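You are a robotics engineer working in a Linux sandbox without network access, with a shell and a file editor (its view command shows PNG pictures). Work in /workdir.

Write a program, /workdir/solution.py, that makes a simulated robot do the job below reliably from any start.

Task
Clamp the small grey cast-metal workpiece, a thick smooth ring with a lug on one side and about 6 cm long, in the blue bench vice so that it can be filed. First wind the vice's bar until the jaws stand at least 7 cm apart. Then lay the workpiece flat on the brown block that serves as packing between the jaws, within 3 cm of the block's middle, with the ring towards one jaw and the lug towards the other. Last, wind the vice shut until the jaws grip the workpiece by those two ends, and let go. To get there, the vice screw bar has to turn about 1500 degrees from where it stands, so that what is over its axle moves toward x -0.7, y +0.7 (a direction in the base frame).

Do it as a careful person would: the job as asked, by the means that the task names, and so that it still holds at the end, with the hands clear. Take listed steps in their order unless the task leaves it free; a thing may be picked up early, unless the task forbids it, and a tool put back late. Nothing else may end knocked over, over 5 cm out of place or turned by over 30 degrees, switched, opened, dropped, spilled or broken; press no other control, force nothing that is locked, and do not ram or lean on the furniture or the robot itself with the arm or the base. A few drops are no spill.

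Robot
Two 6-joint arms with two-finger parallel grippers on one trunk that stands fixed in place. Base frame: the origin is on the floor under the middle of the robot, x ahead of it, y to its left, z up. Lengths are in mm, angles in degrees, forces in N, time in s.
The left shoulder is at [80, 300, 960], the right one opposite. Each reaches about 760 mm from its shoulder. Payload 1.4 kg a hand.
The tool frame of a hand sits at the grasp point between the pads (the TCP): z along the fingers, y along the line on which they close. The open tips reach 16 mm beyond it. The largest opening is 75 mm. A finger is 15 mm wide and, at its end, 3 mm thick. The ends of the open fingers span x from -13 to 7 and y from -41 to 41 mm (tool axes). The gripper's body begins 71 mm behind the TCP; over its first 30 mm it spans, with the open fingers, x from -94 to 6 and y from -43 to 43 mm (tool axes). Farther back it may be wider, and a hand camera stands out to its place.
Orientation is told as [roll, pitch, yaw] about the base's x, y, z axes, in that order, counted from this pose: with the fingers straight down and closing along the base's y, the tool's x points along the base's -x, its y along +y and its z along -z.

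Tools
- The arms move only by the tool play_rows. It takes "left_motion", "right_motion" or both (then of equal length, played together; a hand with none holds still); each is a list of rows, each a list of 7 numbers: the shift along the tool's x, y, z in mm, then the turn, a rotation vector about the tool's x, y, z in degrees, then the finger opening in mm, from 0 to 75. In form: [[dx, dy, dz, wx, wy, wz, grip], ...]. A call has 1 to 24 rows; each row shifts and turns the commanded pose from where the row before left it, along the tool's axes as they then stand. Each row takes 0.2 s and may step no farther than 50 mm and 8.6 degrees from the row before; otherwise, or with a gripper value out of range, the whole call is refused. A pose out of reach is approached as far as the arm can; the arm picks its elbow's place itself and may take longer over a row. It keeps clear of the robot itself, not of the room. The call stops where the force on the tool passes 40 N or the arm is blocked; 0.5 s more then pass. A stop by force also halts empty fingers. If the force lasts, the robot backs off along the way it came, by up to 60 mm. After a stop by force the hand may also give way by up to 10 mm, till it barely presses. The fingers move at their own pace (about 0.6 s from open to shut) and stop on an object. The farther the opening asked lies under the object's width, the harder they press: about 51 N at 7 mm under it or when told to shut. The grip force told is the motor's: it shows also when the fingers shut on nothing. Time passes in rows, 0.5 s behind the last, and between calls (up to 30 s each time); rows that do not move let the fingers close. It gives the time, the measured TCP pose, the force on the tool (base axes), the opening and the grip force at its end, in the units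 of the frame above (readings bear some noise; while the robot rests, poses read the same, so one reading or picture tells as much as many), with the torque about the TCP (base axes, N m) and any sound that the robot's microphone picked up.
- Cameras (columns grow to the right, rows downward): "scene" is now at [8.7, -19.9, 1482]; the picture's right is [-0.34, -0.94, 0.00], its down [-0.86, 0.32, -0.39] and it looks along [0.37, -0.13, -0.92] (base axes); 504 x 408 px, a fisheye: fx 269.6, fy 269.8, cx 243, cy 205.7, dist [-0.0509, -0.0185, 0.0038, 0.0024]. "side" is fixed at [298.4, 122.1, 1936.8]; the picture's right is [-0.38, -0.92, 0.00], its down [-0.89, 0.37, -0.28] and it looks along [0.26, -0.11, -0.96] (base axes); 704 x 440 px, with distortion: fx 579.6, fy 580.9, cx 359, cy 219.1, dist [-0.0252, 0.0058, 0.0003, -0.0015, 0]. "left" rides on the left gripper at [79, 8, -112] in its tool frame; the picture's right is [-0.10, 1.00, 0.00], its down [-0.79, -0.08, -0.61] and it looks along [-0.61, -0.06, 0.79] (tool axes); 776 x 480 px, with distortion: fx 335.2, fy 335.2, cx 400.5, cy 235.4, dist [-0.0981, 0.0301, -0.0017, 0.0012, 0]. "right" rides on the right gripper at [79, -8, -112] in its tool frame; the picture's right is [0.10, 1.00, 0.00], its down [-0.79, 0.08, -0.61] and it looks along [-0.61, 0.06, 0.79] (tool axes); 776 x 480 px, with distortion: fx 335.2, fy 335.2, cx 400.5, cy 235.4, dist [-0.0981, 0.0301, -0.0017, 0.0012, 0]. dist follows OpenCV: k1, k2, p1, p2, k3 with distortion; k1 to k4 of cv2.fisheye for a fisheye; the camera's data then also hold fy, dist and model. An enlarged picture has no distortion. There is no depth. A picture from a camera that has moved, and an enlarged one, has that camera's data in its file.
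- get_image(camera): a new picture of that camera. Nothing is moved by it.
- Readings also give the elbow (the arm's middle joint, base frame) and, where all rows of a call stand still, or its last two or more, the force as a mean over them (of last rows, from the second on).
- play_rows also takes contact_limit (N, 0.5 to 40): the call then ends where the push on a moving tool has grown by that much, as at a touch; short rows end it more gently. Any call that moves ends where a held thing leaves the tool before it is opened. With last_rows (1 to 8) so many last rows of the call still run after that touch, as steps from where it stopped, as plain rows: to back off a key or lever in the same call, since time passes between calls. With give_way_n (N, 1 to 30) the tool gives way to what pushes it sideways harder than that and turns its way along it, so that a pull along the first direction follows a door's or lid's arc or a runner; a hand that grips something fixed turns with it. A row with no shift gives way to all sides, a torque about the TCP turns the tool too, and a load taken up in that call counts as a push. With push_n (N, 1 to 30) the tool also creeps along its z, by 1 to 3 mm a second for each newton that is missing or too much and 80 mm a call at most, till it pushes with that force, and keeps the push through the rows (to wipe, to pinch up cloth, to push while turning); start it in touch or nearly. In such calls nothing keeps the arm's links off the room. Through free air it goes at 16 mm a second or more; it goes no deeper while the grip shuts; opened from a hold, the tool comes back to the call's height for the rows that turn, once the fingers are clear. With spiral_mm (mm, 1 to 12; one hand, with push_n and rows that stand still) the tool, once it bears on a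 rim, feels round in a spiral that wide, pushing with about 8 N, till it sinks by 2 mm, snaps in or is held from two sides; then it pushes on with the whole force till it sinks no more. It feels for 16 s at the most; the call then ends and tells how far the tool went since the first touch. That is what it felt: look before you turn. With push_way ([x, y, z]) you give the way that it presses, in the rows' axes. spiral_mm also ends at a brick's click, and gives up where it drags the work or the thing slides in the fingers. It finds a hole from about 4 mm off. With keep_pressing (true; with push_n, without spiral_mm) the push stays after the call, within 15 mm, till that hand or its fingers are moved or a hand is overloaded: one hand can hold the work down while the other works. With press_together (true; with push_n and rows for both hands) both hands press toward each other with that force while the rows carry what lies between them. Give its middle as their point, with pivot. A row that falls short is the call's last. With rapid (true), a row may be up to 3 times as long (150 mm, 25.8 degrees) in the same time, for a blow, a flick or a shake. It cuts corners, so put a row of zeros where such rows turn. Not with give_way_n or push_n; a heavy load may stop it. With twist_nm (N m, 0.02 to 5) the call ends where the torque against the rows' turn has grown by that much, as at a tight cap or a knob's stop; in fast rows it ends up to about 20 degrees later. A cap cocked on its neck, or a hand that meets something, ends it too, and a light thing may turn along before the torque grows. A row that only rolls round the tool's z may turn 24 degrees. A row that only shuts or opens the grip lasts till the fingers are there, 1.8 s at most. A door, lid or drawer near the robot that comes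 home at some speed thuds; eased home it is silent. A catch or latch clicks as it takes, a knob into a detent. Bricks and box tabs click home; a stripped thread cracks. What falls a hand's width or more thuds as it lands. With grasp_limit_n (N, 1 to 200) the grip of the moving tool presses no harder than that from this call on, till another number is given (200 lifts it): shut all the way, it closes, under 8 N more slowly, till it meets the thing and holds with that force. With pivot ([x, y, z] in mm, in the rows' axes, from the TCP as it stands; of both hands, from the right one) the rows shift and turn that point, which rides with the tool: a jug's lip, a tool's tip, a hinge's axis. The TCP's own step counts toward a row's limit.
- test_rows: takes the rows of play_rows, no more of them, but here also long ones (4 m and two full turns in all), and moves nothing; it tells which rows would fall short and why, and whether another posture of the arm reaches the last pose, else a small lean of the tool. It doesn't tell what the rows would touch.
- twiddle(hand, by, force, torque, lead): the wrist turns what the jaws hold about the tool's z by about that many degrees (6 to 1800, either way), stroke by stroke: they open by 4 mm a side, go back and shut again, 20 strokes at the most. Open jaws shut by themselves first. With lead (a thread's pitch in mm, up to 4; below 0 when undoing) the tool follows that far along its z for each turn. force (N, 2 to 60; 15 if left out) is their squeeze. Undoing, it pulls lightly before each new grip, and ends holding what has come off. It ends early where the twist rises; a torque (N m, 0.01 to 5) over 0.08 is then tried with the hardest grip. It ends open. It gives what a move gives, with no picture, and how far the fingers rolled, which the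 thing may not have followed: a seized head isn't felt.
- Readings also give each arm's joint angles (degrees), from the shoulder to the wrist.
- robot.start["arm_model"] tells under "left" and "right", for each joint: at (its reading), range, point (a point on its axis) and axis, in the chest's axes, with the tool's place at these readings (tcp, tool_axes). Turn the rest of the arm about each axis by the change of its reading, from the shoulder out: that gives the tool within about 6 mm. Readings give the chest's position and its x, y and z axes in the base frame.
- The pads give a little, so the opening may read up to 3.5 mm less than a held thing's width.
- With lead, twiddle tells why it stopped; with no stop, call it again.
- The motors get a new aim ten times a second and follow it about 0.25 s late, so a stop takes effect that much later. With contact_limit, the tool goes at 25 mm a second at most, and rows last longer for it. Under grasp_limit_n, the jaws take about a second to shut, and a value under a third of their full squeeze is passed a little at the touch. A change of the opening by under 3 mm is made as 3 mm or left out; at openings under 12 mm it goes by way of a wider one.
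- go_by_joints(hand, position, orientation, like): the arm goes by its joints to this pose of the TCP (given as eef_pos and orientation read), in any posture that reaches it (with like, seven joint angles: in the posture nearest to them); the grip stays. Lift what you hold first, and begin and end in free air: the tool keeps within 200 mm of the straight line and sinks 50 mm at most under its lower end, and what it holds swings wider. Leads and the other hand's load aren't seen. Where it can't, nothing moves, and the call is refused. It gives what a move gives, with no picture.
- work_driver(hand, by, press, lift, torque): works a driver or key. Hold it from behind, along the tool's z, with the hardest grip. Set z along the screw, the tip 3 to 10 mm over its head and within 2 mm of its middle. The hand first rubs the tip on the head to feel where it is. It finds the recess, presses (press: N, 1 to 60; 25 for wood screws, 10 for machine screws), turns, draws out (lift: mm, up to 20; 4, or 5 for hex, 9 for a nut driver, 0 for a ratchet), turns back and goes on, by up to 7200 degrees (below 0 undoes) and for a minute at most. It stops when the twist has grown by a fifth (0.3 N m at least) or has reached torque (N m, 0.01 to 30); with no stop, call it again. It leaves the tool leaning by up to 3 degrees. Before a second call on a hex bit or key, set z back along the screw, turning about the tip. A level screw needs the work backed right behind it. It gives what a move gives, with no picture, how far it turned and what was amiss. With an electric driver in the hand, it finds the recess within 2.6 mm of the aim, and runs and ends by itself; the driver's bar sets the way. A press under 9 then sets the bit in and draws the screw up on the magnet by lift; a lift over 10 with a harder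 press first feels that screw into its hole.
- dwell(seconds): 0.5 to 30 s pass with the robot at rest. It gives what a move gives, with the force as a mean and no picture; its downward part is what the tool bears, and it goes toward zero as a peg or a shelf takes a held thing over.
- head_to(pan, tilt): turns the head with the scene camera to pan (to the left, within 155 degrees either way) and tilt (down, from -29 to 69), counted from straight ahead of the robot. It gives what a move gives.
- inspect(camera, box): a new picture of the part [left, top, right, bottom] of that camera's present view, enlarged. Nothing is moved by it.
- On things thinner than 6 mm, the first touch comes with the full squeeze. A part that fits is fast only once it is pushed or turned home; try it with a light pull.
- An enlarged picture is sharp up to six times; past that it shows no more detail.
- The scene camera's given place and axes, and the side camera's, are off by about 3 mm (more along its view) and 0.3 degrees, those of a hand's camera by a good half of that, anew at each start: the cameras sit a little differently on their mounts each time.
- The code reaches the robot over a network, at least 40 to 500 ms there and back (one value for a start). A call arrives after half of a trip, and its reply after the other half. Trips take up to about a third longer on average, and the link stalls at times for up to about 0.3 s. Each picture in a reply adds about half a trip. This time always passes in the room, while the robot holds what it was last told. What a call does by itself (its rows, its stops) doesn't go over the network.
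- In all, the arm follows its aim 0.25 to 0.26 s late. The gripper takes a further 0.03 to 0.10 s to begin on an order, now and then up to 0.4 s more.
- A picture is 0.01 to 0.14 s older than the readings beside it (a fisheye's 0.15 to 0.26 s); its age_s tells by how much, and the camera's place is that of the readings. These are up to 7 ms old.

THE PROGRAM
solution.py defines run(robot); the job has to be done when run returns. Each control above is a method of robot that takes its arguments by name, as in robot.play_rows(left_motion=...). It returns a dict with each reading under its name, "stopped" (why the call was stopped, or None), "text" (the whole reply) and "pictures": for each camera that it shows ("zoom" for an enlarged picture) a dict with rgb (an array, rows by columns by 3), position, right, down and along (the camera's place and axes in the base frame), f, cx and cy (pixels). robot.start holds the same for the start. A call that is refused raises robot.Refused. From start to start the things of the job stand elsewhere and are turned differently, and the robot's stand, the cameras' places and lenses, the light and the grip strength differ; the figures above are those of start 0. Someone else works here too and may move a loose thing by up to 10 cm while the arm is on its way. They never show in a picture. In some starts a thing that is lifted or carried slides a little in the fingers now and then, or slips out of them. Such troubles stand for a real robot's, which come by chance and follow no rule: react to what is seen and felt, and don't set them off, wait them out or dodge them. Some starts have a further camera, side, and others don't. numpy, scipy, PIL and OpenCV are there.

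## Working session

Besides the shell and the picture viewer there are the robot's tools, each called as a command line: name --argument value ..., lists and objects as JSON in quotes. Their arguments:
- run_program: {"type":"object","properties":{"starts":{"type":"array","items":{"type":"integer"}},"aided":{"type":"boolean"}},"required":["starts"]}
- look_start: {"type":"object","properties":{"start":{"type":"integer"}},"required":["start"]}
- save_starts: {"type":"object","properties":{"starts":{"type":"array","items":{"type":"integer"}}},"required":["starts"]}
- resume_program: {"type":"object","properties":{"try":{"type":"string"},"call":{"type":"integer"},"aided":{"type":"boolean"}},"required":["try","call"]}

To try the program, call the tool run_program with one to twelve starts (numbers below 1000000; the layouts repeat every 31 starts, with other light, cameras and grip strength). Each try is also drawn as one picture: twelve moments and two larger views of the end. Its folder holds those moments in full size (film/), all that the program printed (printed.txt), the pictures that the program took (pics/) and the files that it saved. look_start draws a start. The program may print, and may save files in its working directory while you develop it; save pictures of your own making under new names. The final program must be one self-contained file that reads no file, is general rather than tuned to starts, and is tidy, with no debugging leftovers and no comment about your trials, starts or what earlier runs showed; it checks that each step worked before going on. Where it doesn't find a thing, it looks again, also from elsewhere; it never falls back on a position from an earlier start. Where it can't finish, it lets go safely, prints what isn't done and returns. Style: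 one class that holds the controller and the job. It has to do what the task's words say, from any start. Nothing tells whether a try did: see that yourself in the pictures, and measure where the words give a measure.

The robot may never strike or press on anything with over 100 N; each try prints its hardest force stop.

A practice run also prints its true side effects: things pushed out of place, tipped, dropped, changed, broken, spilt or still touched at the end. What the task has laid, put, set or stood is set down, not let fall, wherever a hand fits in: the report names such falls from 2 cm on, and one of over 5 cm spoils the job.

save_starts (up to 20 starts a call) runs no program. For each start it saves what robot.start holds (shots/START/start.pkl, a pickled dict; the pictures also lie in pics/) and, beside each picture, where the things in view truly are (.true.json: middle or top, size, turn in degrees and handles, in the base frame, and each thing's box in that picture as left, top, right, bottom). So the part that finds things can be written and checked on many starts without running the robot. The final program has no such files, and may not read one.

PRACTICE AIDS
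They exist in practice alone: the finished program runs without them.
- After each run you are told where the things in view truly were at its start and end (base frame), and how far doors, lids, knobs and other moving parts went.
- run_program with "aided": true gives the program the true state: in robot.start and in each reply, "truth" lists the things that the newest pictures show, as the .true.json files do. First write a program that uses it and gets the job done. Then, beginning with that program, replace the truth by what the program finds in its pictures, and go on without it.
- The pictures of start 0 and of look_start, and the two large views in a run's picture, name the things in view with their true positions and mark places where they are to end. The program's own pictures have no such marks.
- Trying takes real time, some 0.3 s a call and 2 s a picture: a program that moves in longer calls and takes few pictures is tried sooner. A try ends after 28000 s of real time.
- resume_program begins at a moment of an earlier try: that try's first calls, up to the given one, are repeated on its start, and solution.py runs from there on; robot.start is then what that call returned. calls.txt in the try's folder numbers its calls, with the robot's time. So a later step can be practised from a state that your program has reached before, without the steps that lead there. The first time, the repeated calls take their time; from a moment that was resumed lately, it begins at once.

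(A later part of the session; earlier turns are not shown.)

```bash
cd /workdir && cp dev/final_041.py solution.py && sed -n 1,520p dev/job.py
```

```text
# --------------------------------------------------------------------------------------- job

class ViceJob:
    """The controller and the job."""

    def __init__(self, robot):
        self.robot = robot
        self.reading = robot.start
        chest = np.array(robot.start["chest position"])
        self.mount = {hand: chest + (60.0, -300.0 * MIRROR[hand], 0.0) for hand in HANDS}
        self.aim = {hand: self.read_joints(hand) for hand in HANDS}
        self.wish = dict(self.aim)
        self.adrift = set(HANDS)  # the arms whose commanded pose is known only roughly
        self.lag = {hand: np.zeros(6) for hand in HANDS}
        self.held = {hand: None for hand in HANDS}
        self.opening = {hand: OPEN for hand in HANDS}
        self.home = {hand: PARKED.copy() for hand in HANDS}
        # What the readings miss: an offset for each joint and a shift of the arm's mount.
        self.error = {hand: np.zeros(9) for hand in HANDS}
        self.doubt = {hand: variances(0.6, 0.9, 1.8, 3.5, 2, 3, 5, 5, 4.5) for hand in HANDS}
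        self.sighted_at = {hand: PARKED for hand in HANDS}
        self.scene = None
        self.vice = np.eye(4)
        self.scene_to_vice = np.eye(4)
        self.gap = 0.0
        self.bar = 0.0
        self.crank, self.finger, self.depth = None, 0.0, 0.0
        self.piece, self.taken_from, self.tried = None, None, []
        self.laid, self.clamped, self.mendings = False, False, 0
        self.clutter, self.stages = None, []

    # ---------------------------------------------------------------------------- the arms

    def read_joints(self, hand):
        angles = np.array(self.reading[hand + "_joint angles"])[[0, 1, 3, 4, 5, 6]] - (0, 0, 0, 0, 90, 0)
        return angles * (MIRROR[hand], 1, 1, 1, MIRROR[hand], MIRROR[hand])

    def joints(self, hand):
        return self.read_joints(hand) + self.error[hand][:6]

    def target(self, hand):
        """The true joints at which the arm was last told to be."""
        return self.wish[hand] + self.error[hand][:6]

    def mount_pose(self, hand):
        return inverse(self.vice) @ shift(self.mount[hand] + self.error[hand][6:])

    def tool(self, hand, joints=None):
        return self.mount_pose(hand) @ forward(self.joints(hand) if joints is None else joints)

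    def solve(self, hand, poses):
        return backward(inverse(self.mount_pose(hand)) @ poses)

    def softness(self, hand, joints):
        """The degrees that each joint gives for each newton of push along each of the vice's axes."""
        nudged = self.tool(hand, joints[..., None, :] + np.degrees(1e-4) * np.eye(6))[..., :3, 3]
        levers = (nudged - self.tool(hand, joints)[..., None, :3, 3]) / 1e-4 / 1000.0
        return np.degrees(levers / STIFFNESS[:, None])

    def push(self, hand):
        """The force that the tool exerts, as the joints' giving tells it."""
        giving = self.aim[hand] - self.read_joints(hand)
        return np.linalg.lstsq(self.softness(hand, self.joints(hand)), giving, rcond=None)[0]

    def room_in_joints(self, hand, joints):
        return np.minimum(joint_room(joints), joint_room(joints - self.error[hand][:6]) + 2.0)

    def move(self, hand, path, speed=40.0, opening=None, rest=0):
        """Go through these true joint postures at no more than speed mm a row."""
        if opening is not None:
            self.opening[hand] = float(opening)
        wishes = np.atleast_2d(path) - self.error[hand][:6]
        aims = np.clip(backward(displaced(forward(wishes), self.lag[hand])), JOINT_LOW, JOINT_HIGH)
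        aims = self.paced(np.vstack([self.aim[hand], aims]), speed)
        self.wish[hand] = wishes[-1]
        aims = np.vstack([aims] + [aims[-1]] * rest)
        poses = forward(aims)
        steps = six_of(inverse(poses[:-1]) @ poses[1:])
        for first in range(0, len(steps), 24):
            rows = [[*step.tolist(), self.opening[hand]] for step in steps[first:first + 24]]
            self.reading = self.robot.play_rows(**{hand + "_motion": rows})
            self.aim[hand] = aims[first + len(rows)]
            short = re.search(r"row (\d+): ([^;]*); short by", self.reading["text"])
            if self.reading["stopped"] or short:
                self.aim[hand] = self.wish[hand] = self.read_joints(hand)
                self.lag[hand] = np.zeros(6)
                self.adrift.add(hand)
                raise RuntimeError(self.reading["stopped"] or short[2])

    @staticmethod
    def paced(postures, speed):
        """The same path in even steps, each of which fits into one row."""
        fine = np.vstack([postures[:1]] + [np.linspace(start, end, int(np.abs(end - start).max()) + 2)[1:]
                                           for start, end in zip(postures, postures[1:])])
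        poses = forward(fine)
        steps = six_of(inverse(poses[:-1]) @ poses[1:])
        effort = np.max([np.linalg.norm(steps[:, :3], axis=1) / speed, np.linalg.norm(steps[:, 3:], axis=1) / 8.0,
                         np.abs(np.diff(fine, axis=0)).max(1) / 8.0], axis=0)
        spent = np.concatenate([[0.0], np.cumsum(effort + 1e-9)])
        marks = np.linspace(0.0, spent[-1], int(spent[-1]) + 2)
        return np.stack([np.interp(marks, spent, joint) for joint in fine.T], axis=1)

    def slide(self, hand, pose, speed=15.0):
        """Take the tool straight to this pose in the vice frame."""
        self.move(hand, self.solve(hand, straight(self.tool(hand, self.target(hand)), pose)), speed)

    def approach(self, hand, pose, parts=(0.45, 0.75), tolerance=2.0, tries=4):
        """Slide to this pose in stages, leading the soft arm by as much as it last trailed; gives the miss in mm."""
        start, goal = self.tool(hand), self.tool(hand, self.solve(hand, pose))
        for number, part in enumerate([*parts] + [1.0] * tries):
            self.lag[hand] = difference(forward(self.aim[hand]), forward(self.read_joints(hand)))
            self.wish[hand] = self.read_joints(hand)
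            self.slide(hand, displaced(start, part * difference(pose, start)), 9.0)
            miss = np.linalg.norm(difference(goal, self.tool(hand)) * (1, 1, 1, 2, 2, 2))
            if number >= len(parts) and miss < tolerance or number > len(parts) and miss > BLOCKED:
                break
        return miss

    def raised(self, hand, poses, height):
        """These poses swung up by the shoulder alone, which is never out of reach."""
        joints = self.solve(hand, poses)
        angle = np.degrees(height / np.linalg.norm(forward(joints)[..., :3, 3], axis=-1))
        return self.tool(hand, joints - np.multiply.outer(angle, np.eye(6)[1]))

    def set_opening(self, hand, opening):
        self.move(hand, self.target(hand), opening=opening, rest=1)

    def surroundings(self, hand):
        """What a travelling hand keeps away from, in groups, with room for low things on the bench."""
        swept = cylinder(BAR_HALF + 3, -6, 6, count=12)[:, ::-1] + hub_at(self.gap)
        blocks = [solid(points, "wood", "room") for points in (swept, BENCH[0]["points"] + 25.0 * UP)]
        return [vice_pieces(self.gap), self.robot_parts(hand)] + [[block] for block in blocks + BEYOND_BENCH]

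    def trunk(self):
        height = self.mount["left"][2]
        blocks = [corners((-120, 166), (-380, 380), (0, height - 100)),
                  corners((-120, 10), (-60, 60), (0, height + 600))]
        return placed([solid(points, "steel", "robot") for points in blocks], inverse(self.vice))

    def robot_parts(self, hand):
        """The trunk, and a box round the other arm."""
        middles, radii = self.body_balls(OTHER[hand], self.joints(OTHER[hand]), self.opening[OTHER[hand]])
        along_arm = self.mount_pose(OTHER[hand]) @ frame(turn_about(2, self.joints(OTHER[hand])[0]))
        middles, radii = apply(inverse(along_arm), middles), radii[:, None] + 15.0
        box = corners(*zip((middles - radii).min(0), (middles + radii).max(0)))
        return self.trunk() + [solid(apply(along_arm, box), "steel", "robot")]

    def body_balls(self, hand, joints, opening):
        """Middles in the vice frame and radii of balls that make up the hand and the forearm."""
        balls = hand_balls(hand, opening)
        if self.held[hand] is not None:
            load = np.c_[apply(self.held[hand], WORKPIECE_BALLS[:, :3]), WORKPIECE_BALLS[:, 3]]
            balls = np.vstack([hand_balls(hand, 2 * RING_RADIUS), load])
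        elbow, wrist, _ = arm_points(joints)
        arm = np.stack([elbow + part * (wrist - elbow) for part in (0.0, 0.25, 0.5, 0.75, 1.0)], axis=-2)
        middles = np.concatenate([apply(forward(joints), balls[:, :3]), arm], axis=-2)
        return apply(self.mount_pose(hand), middles), np.concatenate([balls[:, 3], np.full(5, 42.0)])

    def clearances(self, hand, joints, opening, groups):
        """How far the hand and forearm keep from each group of pieces, and from the loose things."""
        middles, radii = self.body_balls(hand, joints, opening)
        distances = [distance_to(pieces, middles) for pieces in groups] + [self.from_clutter(middles)]
        return (np.array(distances) - radii).min(-1)

    def clearance(self, hand, joints, opening, pieces):
        return self.clearances(hand, joints, opening, [pieces]).min(0)

    def from_clutter(self, points):
        """The distance of each point from the loose things on the bench."""
        if self.clutter is None:
            return np.full(points.shape[:-1], 1e3)
        corner, step, distances = self.clutter
        cells = np.clip(((points[..., :2] - corner) / step).round().astype(int), 0, len(distances) - 1)
        aside, above = distances[cells[..., 1], cells[..., 0]], points[..., 2] - CLUTTER_HEIGHT
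        return np.where(aside > 0, np.hypot(aside, np.maximum(above, 0.0)), above)

    def stops_near(self, hand, end):
        """Raised, drawn back and folded postures over which the arm may come to or leave this one."""
        pose = self.tool(hand, end)
        poses = [shift(up * UP) @ pose @ shift((0.0, 0.0, -back)) for up in (0, 50, 110) for back in (0, 40, 90)]
        stops = [stop for stop in self.solve(hand, np.array(poses[1:])) if abs(stop[0] - end[0]) < 25.0]
        stops += [end - (0, up, 0, 0, 0, 0) for up in (8, 20, 35)] + [np.append(end[0], PARKED[1:])]
        return [stop for stop in stops if joint_room(stop) > 0]

    def route(self, hand, goal):
        """The shortest clear way through the joints to this posture."""
        groups, opening = self.surroundings(hand), self.opening[hand]
        ends = np.array([self.target(hand), goal])
        stops = [*ends, *self.stops_near(hand, ends[0]), *self.stops_near(hand, ends[1])]
        room_at_ends = self.clearances(hand, ends, opening, groups)

        def crowding(start, end):
            leg = np.linspace(start, end, 6 + int(np.abs(end - start).max() / 2.5))
            from_ends = np.linalg.norm(forward(leg)[:, None, :3, 3] - forward(ends)[:, :3, 3], axis=2)
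            needed = np.minimum((room_at_ends[:, None] - 3.0 + 0.2 * from_ends).min(-1), TRAVEL_ROOM)
            return max((needed - self.clearances(hand, leg, opening, groups)).max(), 0.0)

        queue, done = [(0.0, True, [0])], set()
        while True:
            cost, checked, way = heapq.heappop(queue)
            if way[-1] in done:
                continue
            if not checked:
                penalty = 100.0 * crowding(stops[way[-2]], stops[way[-1]])
                heapq.heappush(queue, (cost + penalty, True, way))
            elif way[-1] == 1:
                if cost > 2000.0:
                    raise RuntimeError(f"the {hand} arm has no clear way")
                return np.array([stops[stop] for stop in way[1:]])
            else:
                done.add(way[-1])
                for stop in set(range(len(stops))) - done:
                    length = np.abs(stops[stop] - stops[way[-1]]).max() + 3.0
                    heapq.heappush(queue, (cost + length, False, way + [stop]))

    def go_to(self, hand, goal, speed=45.0):
        way = self.route(hand, goal)
        self.lag[hand] = np.zeros(6)
        self.move(hand, way, speed)

    def travel(self, hand, goal, speed=45.0):
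        """Go to this posture by a clear way, once the other arm has swung aside."""
        postures = goal - np.outer((0.0, 15.0, 30.0), np.eye(6)[1])
        self.swing_clear(OTHER[hand], self.body_balls(hand, postures, AJAR)[0].reshape(-1, 3), 130.0)
        self.go_to(hand, goal, speed)

    def park(self, hand):
        self.go_to(hand, self.home[hand])
        if hand in self.adrift:
            self.anchor(hand)

    def anchor(self, hand):
        """Rows are only steps, so command the present aim outright to make it exact again."""
        pose = shift(self.mount[hand]) @ forward(self.aim[hand])
        angles = Rotation.from_matrix(pose[:3, :3] @ turn_about(1, 180.0)).as_euler("xyz", degrees=True)
        self.reading = self.robot.go_by_joints(hand=hand, position=pose[:3, 3].tolist(), orientation=angles.tolist(),
                                               like=list(self.reading[hand + "_joint angles"]))
        self.adrift.discard(hand)

    def fold_arms(self):
        """Shut the fingers, draw back, then go up and out of the scene camera's way."""
        for hand in HANDS:
            start, self.home[hand][0] = self.tool(hand), self.joints(hand)[0]
            outward = (start[:3, 3] - self.mount[hand]) * (1.0, 1.0, 0.0)
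            back = -unit(outward) * np.clip(np.linalg.norm(outward) - 230.0, 0.0, 70.0)
            poses = np.array([shift(back + 10.0 * UP) @ start, shift(back + 110.0 * UP) @ start])
            self.set_opening(hand, 0.0)
            self.move(hand, np.vstack([self.solve(hand, poses), self.home[hand]]))
            self.anchor(hand)

    # ------------------------------------------------------------------------------- looking

    def turn_head(self, pan, tilt):
        self.reading = self.robot.head_to(pan=float(pan), tilt=float(np.clip(tilt, 0.0, 68.0)))
        self.scene = view_of(self.robot.get_image(camera="scene")["pictures"]["scene"])

    def enlarge(self, pixel, half):
        """An enlarged view about this pixel of the scene camera, with the arms marked as hiding what is behind them."""
        size = np.array(self.scene["hidden"].shape[::-1])
        pixel = np.clip(pixel, half, size - half - 1)
        box = [int(value) for value in (*(pixel - half), *(pixel + half))]
        view = view_of(self.robot.inspect(camera="scene", box=box)["pictures"]["zoom"])
        back = inverse(camera_pose(view)) @ self.vice
        for hand in HANDS:
            middles, radii = self.body_balls(hand, self.joints(hand), self.opening[hand])
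            hulls = [apply(self.tool(hand), hull) for hull in hand_hulls(self.opening[hand])]
            hulls += [middle + radius * np.vstack([circle(1.0, 8), np.eye(3), -np.eye(3)])
                      for middle, radius in zip(middles, radii) if radius > 0]
            hide(view, [apply(back, hull) for hull in hulls], 0.008)
< truncated lines 272-277 >
...elf.scene["hidden"][0]) / 12, 150)
        view = self.enlarge(project(self.scene, local), pixels)
        return view, self.scene_to_vice @ camera_pose(view)

    def adopt_vice(self, view, camera, gap):
        self.scene_to_vice, self.gap = camera @ inverse(camera_pose(view)), gap
        seen = inverse(self.scene_to_vice)
        self.vice = flat_pose(*apply(seen, [(0, 0, 70)])[0] - (0, 0, 70), heading(seen[:3, 0]))

    def find_vice(self):
        for pan, tilt in ((8, 45), (35, 40), (-25, 40), (8, 25), (70, 45), (-60, 45)):
            self.turn_head(pan, tilt)
            for pixel in vice_candidates(self.scene):
                view = self.enlarge(pixel, 0.22 * self.scene["f"])
                camera, gap, found = search_vice(view)
                if found > 0.62:
                    self.adopt_vice(view, camera, gap)
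                    sight = apply(self.vice, [(60.0, 110.0, 40.0)])[0] - self.scene["position"]
                    self.turn_head(heading(sight), np.degrees(np.arcsin(-unit(sight)[2])))
                    self.clear_the_view()
                    view, camera = self.look_at((0.0, 0.0, 65.0), 150.0)
                    fits = [fit_vice(view, camera, gap + wider, None, True) for wider in (-5.0, 0.0, 5.0)]
                    camera, gap, found = max(fits, key=lambda fit: fit[2])
                    if found > 0.62:
                        self.adopt_vice(view, camera, gap)
                        self.bar = find_bar(view, camera, gap)[0]
                        return
        raise RuntimeError("the vice was not found")

    def swing_clear(self, hand, points, margin):
        """Swing this parked arm outward till it keeps the margin from the hull of these points."""
        homes = self.home[hand] + np.outer(np.arange(0, 81, 10), (-MIRROR[hand], 0, 0, 0, 0, 0))
        homes = homes[np.abs(homes[:, 0]) <= max(80, abs(homes[0, 0]))]
        free = np.minimum(self.clearance(hand, homes, AJAR, [solid(points, "wood", "room")]), margin)
        if free.argmax() > 0:
            self.home[hand] = homes[free.argmax()]
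            self.park(hand)

    def clear_the_view(self):
        """Have the parked arms hide neither the vice nor the bench beside it."""
        eye = apply(inverse(self.vice), [self.scene["position"]])
        cone = np.vstack([eye, corners((0, 350), (-100, 400), (0,)), corners((-170,), (-90, 90), (-30, 130))])
        for hand in HANDS:
            self.swing_clear(hand, cone, 10.0)

    def measure_vice(self):
        """Look at the jaws' opening and the bar's angle again."""
        view, camera = self.look_at((-15.0, 0.0, 65.0), 150.0)
        fits = [fit_vice(view, camera, gap, None, False) for gap in np.arange(35.0, 84.0, 3.0)]
        camera, gap, found = max(fits, key=lambda fit: fit[2])
        if found < 0.5:
            raise RuntimeError("the vice's opening could not be measured")
        self.gap, self.bar = gap, find_bar(view, camera, gap)[0]

    def hand_view(self, hand):
        """A picture of the hand's camera with the fingers marked, and the camera's pose in the tool frame."""
        view = view_of(self.robot.get_image(camera=hand)["pictures"][hand])
        rotation = Rotation.from_euler("xyz", self.reading[hand + "_orientation"], degrees=True).as_matrix()
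        on_tool = inverse(frame(rotation @ turn_about(1, 180.0), self.reading[hand + "_eef_pos"])) @ camera_pose(view)
        hide(view, [apply(inverse(on_tool), hull) for hull in hand_hulls(self.reading[hand + "_finger_gap"])], 0.03)
        return view, on_tool

    def camera_model(self, hand, on_tool):
        """The hand camera's pose in the vice frame, and how it moves with each of the arm's errors."""
        def pose(error):
            mount = inverse(self.vice) @ shift(self.mount[hand] + error[6:])
            return mount @ forward(self.read_joints(hand) + error[:6]) @ on_tool
        camera = pose(self.error[hand])
        slope = [six_of(inverse(camera) @ pose(self.error[hand] + 0.01 * axis)) / 0.01 for axis in np.eye(9)]
        return camera, np.array(slope).T

    def correct_errors(self, hand, slope, miss, information, looseness):
        """Kalman step on the arm's errors, given a measured miss, the information on it and the landmark's doubt."""
        information = np.linalg.solve(np.eye(6) + information @ looseness, information)
        self.doubt[hand] = np.linalg.inv(np.linalg.inv(self.doubt[hand]) + slope.T @ information @ slope)
        self.error[hand] = self.error[hand] + self.doubt[hand] @ slope.T @ information @ miss

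    def sight_vice(self, hand):
        """Take a picture with the hand's camera and learn from the vice in it where the hand truly is."""
        view, on_tool = self.hand_view(hand)
        moved = min(np.linalg.norm(self.read_joints(hand) - self.sighted_at[hand]) / 60.0, 1.0)
        self.doubt[hand] = self.doubt[hand] + moved * variances(0.15, 0.3, 0.5, 1.2, 0.8, 0.6, 1.5, 1.5, 1.5)
        self.sighted_at[hand] = self.read_joints(hand)
        camera, slope = self.camera_model(hand, on_tool)
        masked = dict(view, hidden=view["hidden"].copy())
        if self.held[hand] is not None:
            hide(masked, [apply(inverse(on_tool) @ self.held[hand], WORKPIECE_POINTS)], 0.03)
        seen, information, found = fit_hand_camera(masked, camera, slope @ self.doubt[hand] @ slope.T, self.fixtures())
        if found > 0.55:
            self.correct_errors(hand, slope, six_of(inverse(camera) @ seen), information,
                                variances(0.5, 0.5, 0.5, 0.1, 0.1, 0.1))
        return view, on_tool

    def fixtures(self):
        return vice_pieces(self.gap, self.bar) + BENCH

    def sight_workpiece(self, hand, least=0.6):
        """Where the workpiece lies as this hand sees it; it serves as a landmark for the arm's errors, too.

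        On the block the jaw hides it from the hand, and the vice is landmark enough.
        """
        view, on_tool = self.sight_vice(hand)
        if self.on_block():
            return self.piece
        camera, slope = self.camera_model(hand, on_tool)
        slope = -lever_matrix(inverse(self.piece) @ camera) @ slope
        looseness = variances(2.5, 2.5, 1.0, 0.3, 0.3, 1.5)
        spread = slope @ self.doubt[hand] @ slope.T + looseness
        reach = min(3.0 * np.sqrt(spread[:3, :3].trace() / 3) + 4.0, 36.0)
        seen = track_workpiece(view, camera, self.piece, reach, spread, self.fixtures())
        if seen.ring < least:
            raise RuntimeError("the workpiece is not where it was seen")
        self.correct_errors(hand, slope, six_of(inverse(self.piece) @ seen.pose), seen.information, looseness)
        pose = self.tool(hand) @ on_tool @ inverse(camera) @ seen.pose
        middle = apply(pose, [UP * RING_HEIGHT / 2])[0]
        return flat_pose(*middle - UP * RING_HEIGHT / 2, heading(pose[:3, 0]))

    def peek(self, place):
        """A hand camera's view of this place with the camera's pose in the vice frame; None if no hand gets there."""
        azimuths, tilts = np.meshgrid(AZIMUTHS, TILTS)
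        poses = pinch_pose(place, azimuths, tilts, 0.0)
        poses = shift(2.0 * drawn_back(poses)) @ poses
        costs = np.array([self.pose_costs(hand, poses, 0.0) + tilts / 5.0 for hand in HANDS])
        if np.isinf(costs.min()):
            return None
        side, *cell = np.unravel_index(costs.argmin(), costs.shape)
        hand = HANDS[side]
        self.travel(hand, self.solve(hand, poses[tuple(cell)]))
        view, on_tool = self.sight_vice(hand)
        camera = self.tool(hand) @ on_tool
        self.park(hand)
        return view, camera

    def find_workpiece(self):
        """Look for the workpiece where it last was, then all over the bench and on the block, then with the hands."""
        places = [np.array([x, y, 0.0]) for x in (90.0, 280.0) for y in (-130.0, 180.0, 370.0, 560.0)]
        places.append(np.array([-self.gap / 2, 0.0, BLOCK_TOP]))
        last = np.array([60.0, 120.0, 0.0]) if self.piece is None else self.piece[:3, 3]
        places.sort(key=lambda place: np.linalg.norm(place - last))
        for close, place in itertools.product((False, True), places):
            look = self.peek(place) if close else self.look_at(place + 10.0 * UP, 125.0)
            seen = self.spot_workpiece(*look, place) if look else None
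            if seen and seen.ring > 0.65 and seen.lug > 0.33:
                self.piece = seen.pose
                return
        raise RuntimeError("the workpiece was not found")

    def spot_workpiece(self, view, camera, place):
        candidates = ring_candidates(view, camera, place, 55.0 if place[2] else 150.0, place[2], 3)
        return best_of([search_workpiece(view, camera, ring, self.fixtures()) for ring in candidates], shift(place))

    def survey_bench(self):
        """Map the other loose things, which differ from the wood in tint, and choose free places for the workpiece."""
        middle, half, step = np.array([130.0, 200.0]), 380.0, 2.0
        view, camera = self.look_at((*middle, 0.0), 300.0)
        back = inverse(camera)
        hide(view, [apply(back, piece["points"]) for piece in vice_pieces(self.gap, self.bar)], 0.008)
        open_to_view = top_view(view, camera, middle, half, step, 8.0)[2]
        hide(view, [apply(back @ self.piece, WORKPIECE_POINTS)], 0.005)
        layers, points, visible = top_view(view, camera, middle, half, step, 8.0)
        on_bench = distance_to(BENCH, points - 40.0 * UP) < -6.0
        tint = cv2.GaussianBlur(layers[..., 0], (0, 0), 1.0)
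        tint -= np.median(tint[visible & on_bench])
        taken = ((tint > 0.028) | (tint < -0.055)) & visible & on_bench
        taken = cv2.morphologyEx(taken.astype(np.uint8), cv2.MORPH_OPEN, np.ones((3, 3), np.uint8))
        self.clutter = (middle - half, step, step * cv2.distanceTransform(1 - taken, cv2.DIST_L2, 5))
        free = (open_to_view & on_bench & (taken == 0)).astype(np.uint8)
        room = step * cv2.distanceTransform(free, cv2.DIST_L2, 5)
        room = np.minimum(room, distance_to(vice_pieces(self.gap), points))
        reach = np.min([np.linalg.norm(points - self.mount_pose(hand)[:3, 3], axis=-1) for hand in HANDS], axis=0)
        badness = np.maximum(reach, 560.0) + 0.3 * np.linalg.norm(points, axis=-1) + np.maximum(62.0 - room, 0.0)
        badness[room < 28.0] = np.inf
        self.stages = []
        while len(self.stages) < 16 and np.isfinite(badness.min()):
            self.stages.append(points.reshape(-1, 3)[badness.argmin()] * (1.0, 1.0, 0.0))
            badness[np.linalg.norm(points - self.stages[-1], axis=-1) < 24.0] = np.inf

    # ------------------------------------------------------------------------------- winding

    def crank_poses(self, rotation, angles, gaps, back=0.0):
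        """Tool poses with the shut fingertips through the bar's plane, at these angles about the screw."""
        angles, gaps = np.broadcast_arrays(np.atleast_1d(angles), gaps)
        spot = hub_at(0.0) + np.outer(gaps + back - self.depth, (-1.0, 0.0, 0.0)) + CRANK_RADIUS * spoke(angles)
        return frame(rotation, spot - rotation @ CRANK_POINT)

    def plan_crank(self):
        """The hand, and its fixed turn in the vice frame, that goes round the screw with the most room."""
        angles, gaps = corners(np.arange(0, 360, 30), (48.0, 80.0)).T
        trunk, best = self.trunk(), (0.0, None, None)
        for hand, *turns in itertools.product(HANDS, range(-30, 31, 10), range(60, 101, 10), range(-90, 91, 15)):
            rotation = hand_turn(*turns)
            poses = self.crank_poses(rotation, angles, gaps)
            joints = self.solve(hand, np.vstack([poses, self.crank_poses(rotation, angles, gaps, CRANK_STANDOFF)]))
            score = min(joint_room(joints).min() / 12.0, joint_room(joints - (0, 0, 15, 0, 0, 0)).min() / 5.0,
                        (90.0 - np.abs(joints[:, 4]).max()) / 25.0, 1.2)
            if score > best[0]:
                middles, radii = self.body_balls(hand, joints[:len(poses)], 0.0)
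                shank = np.linalg.norm(middles[0] - apply(poses[0], [CRANK_POINT]), axis=1) > 42.0
                before_bar = hub_at(0.0)[0] - gaps[:, None] - middles[..., 0] - radii
                from_jaw = distance_to(MOVING_HALF, middles + np.outer(gaps, (1, 0, 0))[:, None]) - radii
                room = min(from_jaw.min(), (distance_to(BENCH, middles) - radii).min(), before_bar[:, shank].min(),
                           self.clearance(hand, joints, 0.0, trunk).min())
                score = min(score, room / 10.0) + (rotation[0] @ FINGER_AXIS - 1.0)
                if score > best[0]:
                    best = (score, hand, rotation)
        if best[1] is None:
            raise RuntimeError("neither hand can go round the vice's screw")
        return best[1:]

    def reach_for_bar(self):
        """Put the shut fingertips through the bar's plane, midway between its two arms."""
        hand, rotation = self.crank
        in_view = np.degrees(np.arctan2(*rotation[1:, 0]))
        self.finger = in_view + wrap(self.bar + 90.0 - in_view, 180.0)
        self.bar = self.finger + 90.0
        self.set_opening(hand, 0.0)
        for angle in sorted((in_view - 50.0, in_view + 50.0), key=lambda angle: -abs(angle - self.finger)):
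            self.travel(hand, self.solve(hand, self.crank_poses(rotation, angle, self.gap, CRANK_STANDOFF)[0]))
            self.sight_vice(hand)
        stand = self.crank_poses(rotation, self.finger, self.gap, CRANK_STANDOFF)[0]
        self.approach(hand, stand, (), 3.0)
        self.slide(hand, self.crank_poses(rotation, self.finger, self.gap)[0])

    def bar_and_gap(self, finger):
        """Where the bar and the jaw stand once the fingertips have come round to this angle."""
        bar = np.clip(self.bar, finger + CRANK_LEAD, finger + 180.0 - CRANK_LEAD)
        return bar, self.gap + (bar - self.bar) / DEGREES_PER_MM

    def push_bar(self, by, twist):
        """Take the fingertips round the screw, leaning on the bar with this twist (N m); gives the twist felt."""
        hand, rotation = self.crank
        angles = self.finger + np.linspace(0.0, by, int(abs(by) / 5) + 2)[1:]
        joints = self.solve(hand, self.crank_poses(rotation, angles, self.bar_and_gap(angles)[1]))
        force = 1000.0 / CRANK_RADIUS * (twist * spoke(angles + 90.0) + 0.6 * abs(twist) * (spoke(angles) + (1, 0, 0)))
        self.lag[hand] = np.zeros(6)
        self.move(hand, joints + np.einsum("njk,nk->nj", self.softness(hand, joints), force), 22.0)
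        spot = apply(self.tool(hand), [CRANK_POINT])[0] - hub_at(self.gap)
        self.finger = angles[-1] + wrap(np.degrees(np.arctan2(spot[1], spot[2])) - angles[-1])
        self.bar, self.gap = self.bar_and_gap(self.finger)
        return np.cross(self.push(hand), spot)[0] / 1000.0

    def wind(self, by):
        """Turn the bar by this much or till it won't go on, and measure the vice again; tells if it was blocked."""
        hand, rotation = self.crank
```

```bash
cd /workdir && sed -n 518,860p dev/job.py
```

```text
    def wind(self, by):
        """Turn the bar by this much or till it won't go on, and measure the vice again; tells if it was blocked."""
        hand, rotation = self.crank
        self.reach_for_bar()
        sense, goal, twist, blocked = np.sign(by), self.bar + by, 0.0, False
        for stroke in range(int(abs(by) / 25) + 10):
            gently = stroke in (1, 2) or (sense < 0 and self.gap < GRIPPED + 4.0)
            step = min(32.0 if gently else 100.0, sense * (goal - self.bar)) if stroke else 90.0 - CRANK_LEAD
            if blocked or step < 6.0:
                break
            before = self.finger
            felt = sense * self.push_bar(sense * step, sense * twist)
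            short = step - sense * (self.finger - before)
            hard = twist == MOST_TWIST or np.linalg.norm(self.reading[hand + "_ft_force"]) > 25.0
            blocked = short > 55.0 or (hard and short > 0.7 * step)
            if short < 20.0 and self.depth > -6.0 and self.push(hand)[0] > RUBBING + 600.0 * twist / CRANK_RADIUS:
                self.depth -= 1.5
            twist = np.clip(twist + 0.5 * (felt - twist), 0.0, MOST_TWIST)
        self.push_bar(0.0, 0.0)
        self.push_bar(0.5 * (self.bar - 90.0 - self.finger), 0.0)
        self.slide(hand, self.crank_poses(rotation, self.finger, self.gap, CRANK_STANDOFF)[0])
        self.park(hand)
        expected = self.gap
        self.measure_vice()
        if blocked and abs(self.gap - GRIPPED) > 3.0:
            self.depth = max(self.depth - 3.0, -9.0)
        elif sense * (expected - self.gap) > 2.5:
            self.depth = min(self.depth + 3.0, 9.0)
        return blocked

    def open_vice(self):
        """Wind the jaws well apart and leave the bar level, out of the hands' way."""
        by = (WIDE - self.gap) * DEGREES_PER_MM
        self.wind(by - wrap(self.bar + by - 90.0, 180.0))

    def shut_vice(self):
        """Wind the jaws onto the workpiece; it is clamped once a fresh push no longer turns the bar."""
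        gap, bar = self.gap, self.bar
        blocked = self.wind((GRIPPED - 6.0 - gap) * DEGREES_PER_MM)
        still = abs(self.gap - gap) < 1.0 and abs(wrap(self.bar - bar, 180.0)) < 15.0
        self.clamped = blocked and still and abs(self.gap - GRIPPED) < 3.0
        self.laid, self.mendings = self.gap > GRIPPED - 3.0, 0

    # ------------------------------------------------------------- planning the workpiece's moves

    def pose_costs(self, hand, poses, opening):
        """For each tool pose, how tight it is for the joints, the reach and the room; infinite if it won't do."""
        joints = self.solve(hand, poses)
        costs, possible = np.full(joints.shape[:-1], np.inf), self.room_in_joints(hand, joints) > 0.1
        joints = joints[possible]
        slack = (UPPER_ARM + FOREARM) * (1.0 - np.cos(np.radians(joints[:, 2] - ELBOW_STRAIGHT) / 2))
        room = joint_room(joints + (0, 0, 1, 0, 0, 0) * np.maximum(90.0 - joints[:, 2:3], 0.0))
        clear = self.clearance(hand, joints, opening, self.fixtures() + BEYOND_BENCH + self.robot_parts(hand))
        tightness = 8.0 * np.exp(-slack / 7.0) + 8.0 * np.exp(-room / 5.0) + 20.0 * np.exp(-np.maximum(clear, 0) / 3.0)
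        costs[possible] = np.where(clear > 2.5, tightness, np.inf)
        return costs

    def station_table(self, place, offset=0.0, lifts=LIFTS[:-1]):
        """For each hand, azimuth and tilt: the cost of pinching the ring at this place, and the fingertips' lift.

        A grip costs the more the oftener it has been used there, so that no vain move is made over and over.
        """
        azimuths, tilts = np.meshgrid(AZIMUTHS + offset, TILTS, indexing="ij")
        costs = np.full((len(lifts), len(HANDS), *tilts.shape), np.inf)
        parts = np.array([0.2, 0.5, 1.0])[:, None]
        for (level, lift), (side, hand) in itertools.product(enumerate(lifts), enumerate(HANDS)):
            poses = pinch_pose(place, azimuths, tilts, lift)
            used = sum(np.abs(wrap(azimuths - old.azimuth)) < 15.0 for old in self.tried
                       if old.hand == hand and np.linalg.norm(old.place - place) < 35.0)
            cost = self.pose_costs(hand, poses, AJAR) + LIFT_COSTS[level] + np.abs(tilts - 30.0) / 25.0 + 3.0 * used**2
            cells = np.isfinite(cost)
            poses = poses[cells]
            way_in = shift(parts[..., None] * drawn_back(poses)) @ poses
            way_in = np.concatenate([way_in, self.raised(hand, way_in[-1], parts * CARRY)])
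            cost[cells] += 0.4 * self.pose_costs(hand, way_in, AJAR).max(0)
            cost[cells] += 0.4 * self.pose_costs(hand, self.raised(hand, poses, parts * CARRY), 36.0).max(0)
            costs[level, side] = cost
        return costs.min(0), np.array(lifts)[costs.argmin(0)]

    def lying_costs(self, place):
        """For each yaw, how tightly the workpiece would lie at this place."""
        points = apply(frame(turn_about(2, AZIMUTHS), place + 7.0 * UP), WORKPIECE_POINTS)
        walls = [piece for piece in vice_pieces(self.gap) if piece["part"] != "block"]
        room = np.minimum(distance_to(walls, points), self.from_clutter(points)).min(1)
        brink = 0.0 if place[2] else 0.2 * (70.0 + distance_to(BENCH, place - 70.0 * UP))
        return np.where(room > 4.5, brink + 10.0 * np.exp(-np.maximum(room, 0) / 4.0), np.inf)

    def plan_move(self):
        """The first pick and put of the cheapest series that leaves the workpiece along the screw on the block.

        Also gives that series' cost, and the cost onward from each free place on the bench at the present yaw.
        """
        offset = (LUG_END + EAR_END) / 2
        goals = [(np.array([-self.gap / 2 - sense * offset, y, BLOCK_TOP]), (1 - sense) * len(AZIMUTHS) // 4)
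                 for y in (0.0, 14.0, -14.0) for sense in (1, -1)]
        places = [place for place, _ in goals] + self.stages
        picks = [self.station_table(place) for place in places]
        puts = [self.station_table(place, lifts=LIFTS) for place, _ in goals] + picks[len(goals):]
        yaw = heading(self.piece[:3, 0])
        here = self.station_table(self.piece[:3, 3], yaw)
        # Axes: place, hand, the workpiece's yaw, the hand's azimuth from that yaw, tilt.
        steps = np.arange(len(AZIMUTHS))
        kept = steps - np.round(turned_by_pinch(AZIMUTHS) / AZIMUTHS[1]).astype(int)
        taking, leaving = (np.array([table[0] for table in tables])[:, :, (steps[:, None] + skews) % len(steps)]
                           for tables, skews in ((picks, steps), (puts, kept)))
        skew = np.abs(wrap(AZIMUTHS, 180.0))[:, None]
        pinching = 10.0 + np.where(skew < 51.0, np.maximum(skew - 25.0, 0.0) ** 2 / 90.0, np.inf)
        tipping = np.abs(TILTS[:, None] - TILTS)
        tipping = np.where(tipping < 14.0, 0.25 * tipping, np.inf)
        lying = np.array([self.lying_costs(place) for place in places])
        onward = np.full(lying.shape, np.inf)
        for number, (place, goal) in enumerate(goals):
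            onward[number, goal] = 0.1 * abs(place[1]) + 1.5 * (goal > 0)
        for _ in range(5):
            putting = leaving + (lying + onward)[:, None, :, None, None]
            carrying = pinching + (putting.min((0, 2))[..., None, :] + tipping).min(-1)
            onward = np.minimum(onward, (taking + carrying[:, None]).min((1, 3, 4)))
        totals = here[0] + carrying
        side, turned, lean = first = np.unravel_index(totals.argmin(), totals.shape)
        choices = putting[:, side, :, turned] + tipping[lean]
        number, laid, put_lean = np.unravel_index(choices.argmin(), choices.shape)
        second = (side, (laid + kept[turned]) % len(steps), put_lean)
        pick = Station(HANDS[side], self.piece[:3, 3], yaw + AZIMUTHS[turned], TILTS[lean], here[1][first])
        put = Station(HANDS[side], places[number], AZIMUTHS[second[1]], TILTS[put_lean], puts[number][1][second])
        alike = np.minimum(lying + onward, HOPELESS)[len(goals):, np.abs(wrap(AZIMUTHS - yaw)) < 20.0]
        return pick, put, AZIMUTHS[laid], totals.min(), alike.mean(1)

    def hooks(self, hand):
        """This hand's best poses with the fingertips in the ring's hole, with cost, azimuth and the edge's slope."""
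        place = self.piece[:3, 3]
        outward = heading(place - self.mount_pose(hand)[:3, 3])
        aside, tilts, rolls, shorts = corners(range(-40, 41, 4), range(30, 73, 2), range(-75, 76, 15), HOOK_SHORTS).T
        poses, rises = hook_pose(place, outward + aside, tilts, rolls, shorts)
        costs = 0.3 * self.pose_costs(hand, poses, 0.0) - 4.0 * np.sqrt(np.clip(rises, 0.0, 45.0))
        costs += 0.1 * self.pose_costs(hand, before_drag(poses), 0.0) + np.abs(aside) / 20.0 + 1.5 * shorts
        sides = [np.where(side, costs, np.inf) for side in (rolls > 0, rolls <= 0)]
        return [(poses[k], costs[k], outward + aside[k], rises[k])
                for side in sides for k in np.argsort(side)[:20] if np.isfinite(side[k])]

    def free_way(self, hand, pose, stage):
        """Shifts that draw the hooked ring straight towards this place, as far as it and the hand pass freely."""
        way = np.linspace(0.0, 1.0, 12)[:, None] * (stage - self.piece[:3, 3]) * (1, 1, 0)
        balls = apply(self.piece, WORKPIECE_BALLS[:, :3]) + way[:, None]
        room = np.minimum(distance_to(vice_pieces(self.gap), balls), self.from_clutter(balls)) - WORKPIECE_BALLS[:, 3]
        passing = self.clearance(hand, self.solve(hand, shift(way) @ pose), 0.0, [])
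        free = (room > np.minimum(room[0], 5.0) - 1.0).all(1) & (passing > min(passing[0], 11.0) - 1.0)
        return way[np.cumprod(free & np.isfinite(self.pose_costs(hand, shift(way) @ pose, 0.0))) > 0]

    def plan_drag(self, stage_costs):
        """Hand, hooking pose and way for drawing the ring to a place from which it is easily pinched."""
        place = self.piece[:3, 3]
        stages = [(stage, onward) for stage, onward in zip(self.stages, stage_costs) if onward < HOPELESS]
        for hand in sorted(HANDS, key=lambda hand: np.linalg.norm(place - self.mount_pose(hand)[:3, 3])):
            drags = []
            for (pose, cost, azimuth, rise), (stage, onward) in itertools.product(self.hooks(hand), stages):
                way = self.free_way(hand, pose, stage)
                askew = wrap(heading(place - stage) - azimuth) / (20.0 + rise)
                if np.linalg.norm(way[-1]) > 20.0:
                    left_over = np.linalg.norm(stage - place - way[-1])
                    drags.append((cost + onward + 0.5 * left_over + 5.0 * askew**2, pose, way))
            if drags:
                return hand, *min(drags, key=lambda drag: drag[0])[1:]
        raise RuntimeError("the workpiece or its place on the block is out of reach")

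    def plan_nudge(self):
        """Hand, pose and way for pushing the lug into line with the screw, where the ring can't be pinched."""
        yaw = heading(self.piece[:3, 0])
        by = np.clip(wrap(yaw, 180.0), -35.0, 35.0)
        across = direction(yaw - by / 2 - 90.0 * np.sign(by))
        start = apply(self.piece, [(LUG_END - BOSS_RADIUS, 0.0, 0.0)])[0] - (BOSS_RADIUS + 14.0) * across
        way = np.linspace(0.0, 8.0 + abs(by) / NUDGE_RATE, 8)[:, None] * across
        azimuths, tilts, lifts = corners(wrap(yaw, 180.0) - by / 2 + np.arange(-20, 21, 10), TILTS, NUDGE_LIFTS).T
        poses = pinch_pose(start, azimuths, tilts, lifts)
        passed = np.array([poses, shift(way[-1]) @ poses, shift(CARRY * UP) @ poses, before_drag(poses)])
        costs = np.array([self.pose_costs(hand, passed, 0.0).max(0) for hand in HANDS])
        costs += lifts + tilts / 10.0 + np.abs(azimuths - azimuths.mean()) / 5.0
        if np.isinf(costs.min()):
            raise RuntimeError("the workpiece lies out of reach on the block")
        side, choice = np.unravel_index(costs.argmin(), costs.shape)
        return HANDS[side], poses[choice], way

    # ------------------------------------------------------------------------ moving the workpiece

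    def drag(self, hand, pose, way, force):
        """Set the shut fingertips down in or beside the workpiece, lean on them with this force and draw them along."""
        self.set_opening(hand, 0.0)
        self.travel(hand, self.solve(hand, before_drag(pose)))
        place = self.piece[:3, 3]
        for look in range(4):
            seen = self.sight_workpiece(hand, 0.4 if look else 0.6)[:3, 3]
            pose, place = shift(seen - place) @ pose, seen
            over = self.raised(hand, pose, 24.0)
            if look == 3 or np.linalg.norm(difference(over, self.tool(hand))[:2]) < 3.0:
                break
            self.approach(hand, over, () if look else (0.45, 0.75), 3.0, 2)
        joints = self.solve(hand, shift(way) @ pose)
        press = self.softness(hand, joints) @ UP * -force
        self.move(hand, joints[0], 5.0)
        self.lag[hand][2] -= np.clip(difference(self.tool(hand), pose)[2], 0.0, 15.0)
        self.move(hand, joints[0] + press[0], 5.0, rest=2)
        self.move(hand, joints + press, 7.0)
        self.move(hand, joints[-1], 9.0)
        self.lag[hand] = np.zeros(6)
        self.slide(hand, self.raised(hand, self.tool(hand), CARRY), 9.0)
        self.piece = shift(way[-1]) @ self.piece

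    def pick_up(self, station):
        hand = station.hand
        pose = pinch_pose(*station[1:])
        self.opening[hand] = AJAR
        self.travel(hand, self.solve(hand, shift(drawn_back(pose)) @ pose))
        seen = self.sight_workpiece(hand)
        if np.linalg.norm(seen[:3, 3] - self.piece[:3, 3]) > 12.0:
            raise RuntimeError("the workpiece has been moved")
        pose = pinch_pose(seen[:3, 3], *station[2:])
        if self.approach(hand, pose) > BLOCKED:
            raise RuntimeError("the fingers did not get round the ring")
        seen = seen @ frame(turn_about(2, turned_by_pinch(station.azimuth - heading(seen[:3, 0]))))
        held = inverse(self.tool(hand)) @ seen
        self.set_opening(hand, 0.0)
        if not 28.0 < self.reading[hand + "_finger_gap"] < 42.0:
            self.set_opening(hand, AJAR)
            raise RuntimeError("the fingers did not shut on the ring")
        self.held[hand] = shift((0.0, -held[1, 3], 0.0)) @ held
        self.taken_from = (station, heading(seen[:3, 0]))
        self.lag[hand] = np.zeros(6)
        self.slide(hand, self.raised(hand, pose, CARRY), 9.0)

    def setting_pose(self, station, yaw):
        """The tool's pose that sets the workpiece, as it sits in the fingers, on the station's place at this yaw."""
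        pose, held = pinch_pose(*station[1:]), self.held[station.hand]
        pose = frame(turn_about(2, yaw - heading((pose @ held)[:3, 0]))) @ pose
        ring = apply(pose @ held, [UP * RING_HEIGHT / 2])[0]
        lowest = min(apply(pose @ held, WORKPIECE_POINTS)[:, 2].min() - 0.6,
                     apply(pose, [TIP_CORNER])[0, 2] - station.lift + 1.0)
        return shift(station.place - (*ring[:2], lowest)) @ pose

    def put_down(self, station, yaw):
        hand, pose = station.hand, self.setting_pose(station, yaw)
        self.travel(hand, self.solve(hand, self.raised(hand, pose, CARRY)), 25.0)
        self.sight_vice(hand)
        if self.reading[hand + "_finger_gap"] < 20.0:
            raise RuntimeError("the workpiece has slipped out of the fingers")
        self.approach(hand, self.raised(hand, pose, 0.85 * CARRY), (), 3.0, 3)
        if self.approach(hand, pose, (0.35, 0.65), tries=1) > 16.0 and station is not self.taken_from[0]:
            self.slide(hand, self.raised(hand, pose, CARRY))
            raise RuntimeError("the workpiece did not go down onto its place")
        laid = self.tool(hand) @ self.held[hand]
        self.held[hand] = None
        self.set_opening(hand, AJAR)
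        self.piece = flat_pose(*apply(laid, [UP * RING_HEIGHT / 2])[0, :2], station.place[2], heading(laid[:3, 0]))
        self.slide(hand, shift(drawn_back(pose)) @ pose, 9.0)

    def on_block(self):
        return self.piece[2, 3] > BLOCK_TOP / 2

    def is_laid(self):
        """Whether the workpiece lies near the block's middle, and so straight that the jaws won't twist it out.

        The fixed jaw straightens the flat end as it meets it, but not the round lug. Each mending eases the test.
        """
        middle = apply(self.piece, [((LUG_END + EAR_END) / 2, 0.0, 0.0)])[0]
        off = middle - (BLOCK_FROM_JAW - self.gap, 0.0, BLOCK_TOP)
        allowed = (4.5 if self.piece[0, 0] > 0 else 7.0) + 1.2 * self.mendings
        askew = abs(wrap(heading(self.piece[:3, 0]), 180.0))
        return np.linalg.norm(off) < 27.0 and abs(off[2]) < 6.0 and askew < allowed

    def move_workpiece(self):
        """Bring the workpiece one move nearer to lying on the block."""
        self.find_workpiece()
        self.laid = self.is_laid()
        if not self.laid:
            self.mendings = self.mendings + 1 if self.on_block() else 0
            self.survey_bench()
            pick, put, yaw, cost, stage_costs = self.plan_move()
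            if np.isfinite(cost):
                self.tried += [pick, put]
                self.pick_up(pick)
                self.put_down(put, yaw)
            elif self.on_block():
                self.drag(*self.plan_nudge(), 0.0)
            else:
                self.drag(*self.plan_drag(stage_costs), HOOK_PRESS)

    # ----------------------------------------------------------------------------- the whole job

    def withdraw(self):
        """Set down what a hand still holds, and bring both arms back to rest."""
        for hand in HANDS:
            if self.held[hand] is not None and self.reading[hand + "_finger_gap"] > 20.0:
                self.put_down(*self.taken_from)
            self.held[hand] = None
            if np.abs(self.target(hand) - self.home[hand]).max() > 10.0:
                if self.clearance(hand, self.joints(hand), self.opening[hand], self.fixtures()) < 12.0:
                    self.slide(hand, shift(drawn_back(self.tool(hand))) @ self.tool(hand), 9.0)
                self.park(hand)

    def next_step(self):
        """What has to be done next, as words and as a method."""
        if self.crank is None:
            return "finding the vice", self.get_ready
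        if self.laid:
            return "winding the vice shut", self.shut_vice
        if self.gap < WIDE - 2.0:
            return "winding the vice open", self.open_vice
        return "laying the workpiece on the block", self.move_workpiece

    def get_ready(self):
        self.find_vice()
        hand, rotation = self.plan_crank()
        postures = self.solve(hand, self.crank_poses(rotation, AZIMUTHS, WIDE, CRANK_STANDOFF))
        self.swing_clear(OTHER[hand], self.body_balls(hand, postures, 0.0)[0].reshape(-1, 3), 150.0)
        self.crank = hand, rotation

    def attempt(self, words, step):
        try:
            step()
        except Exception as trouble:  # whatever it was, the hands must still let go and draw back
            print(f"Trouble while {words}: {trouble}")
            return False
        return True

    def run(self):
        self.attempt("folding the arms", self.fold_arms)
        failures = 0
        for _ in range(MOST_STEPS):
            failures = 0 if self.attempt(*self.next_step()) else failures + 1
            at_rest = any(self.attempt("drawing the hands back", self.withdraw) for _ in range(4))
            if self.clamped or not at_rest or failures == MOST_FAILURES:
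                break
            if self.crank and failures:
                self.attempt("looking at the vice", self.measure_vice)
        if not self.clamped:
            print(f"Not done: {self.next_step()[0]}, and what comes after it.")
        else:
            print("The workpiece is clamped in the vice." if at_rest else "Not done: taking the hands away.")


def run(robot):
    ViceJob(robot).run()
```

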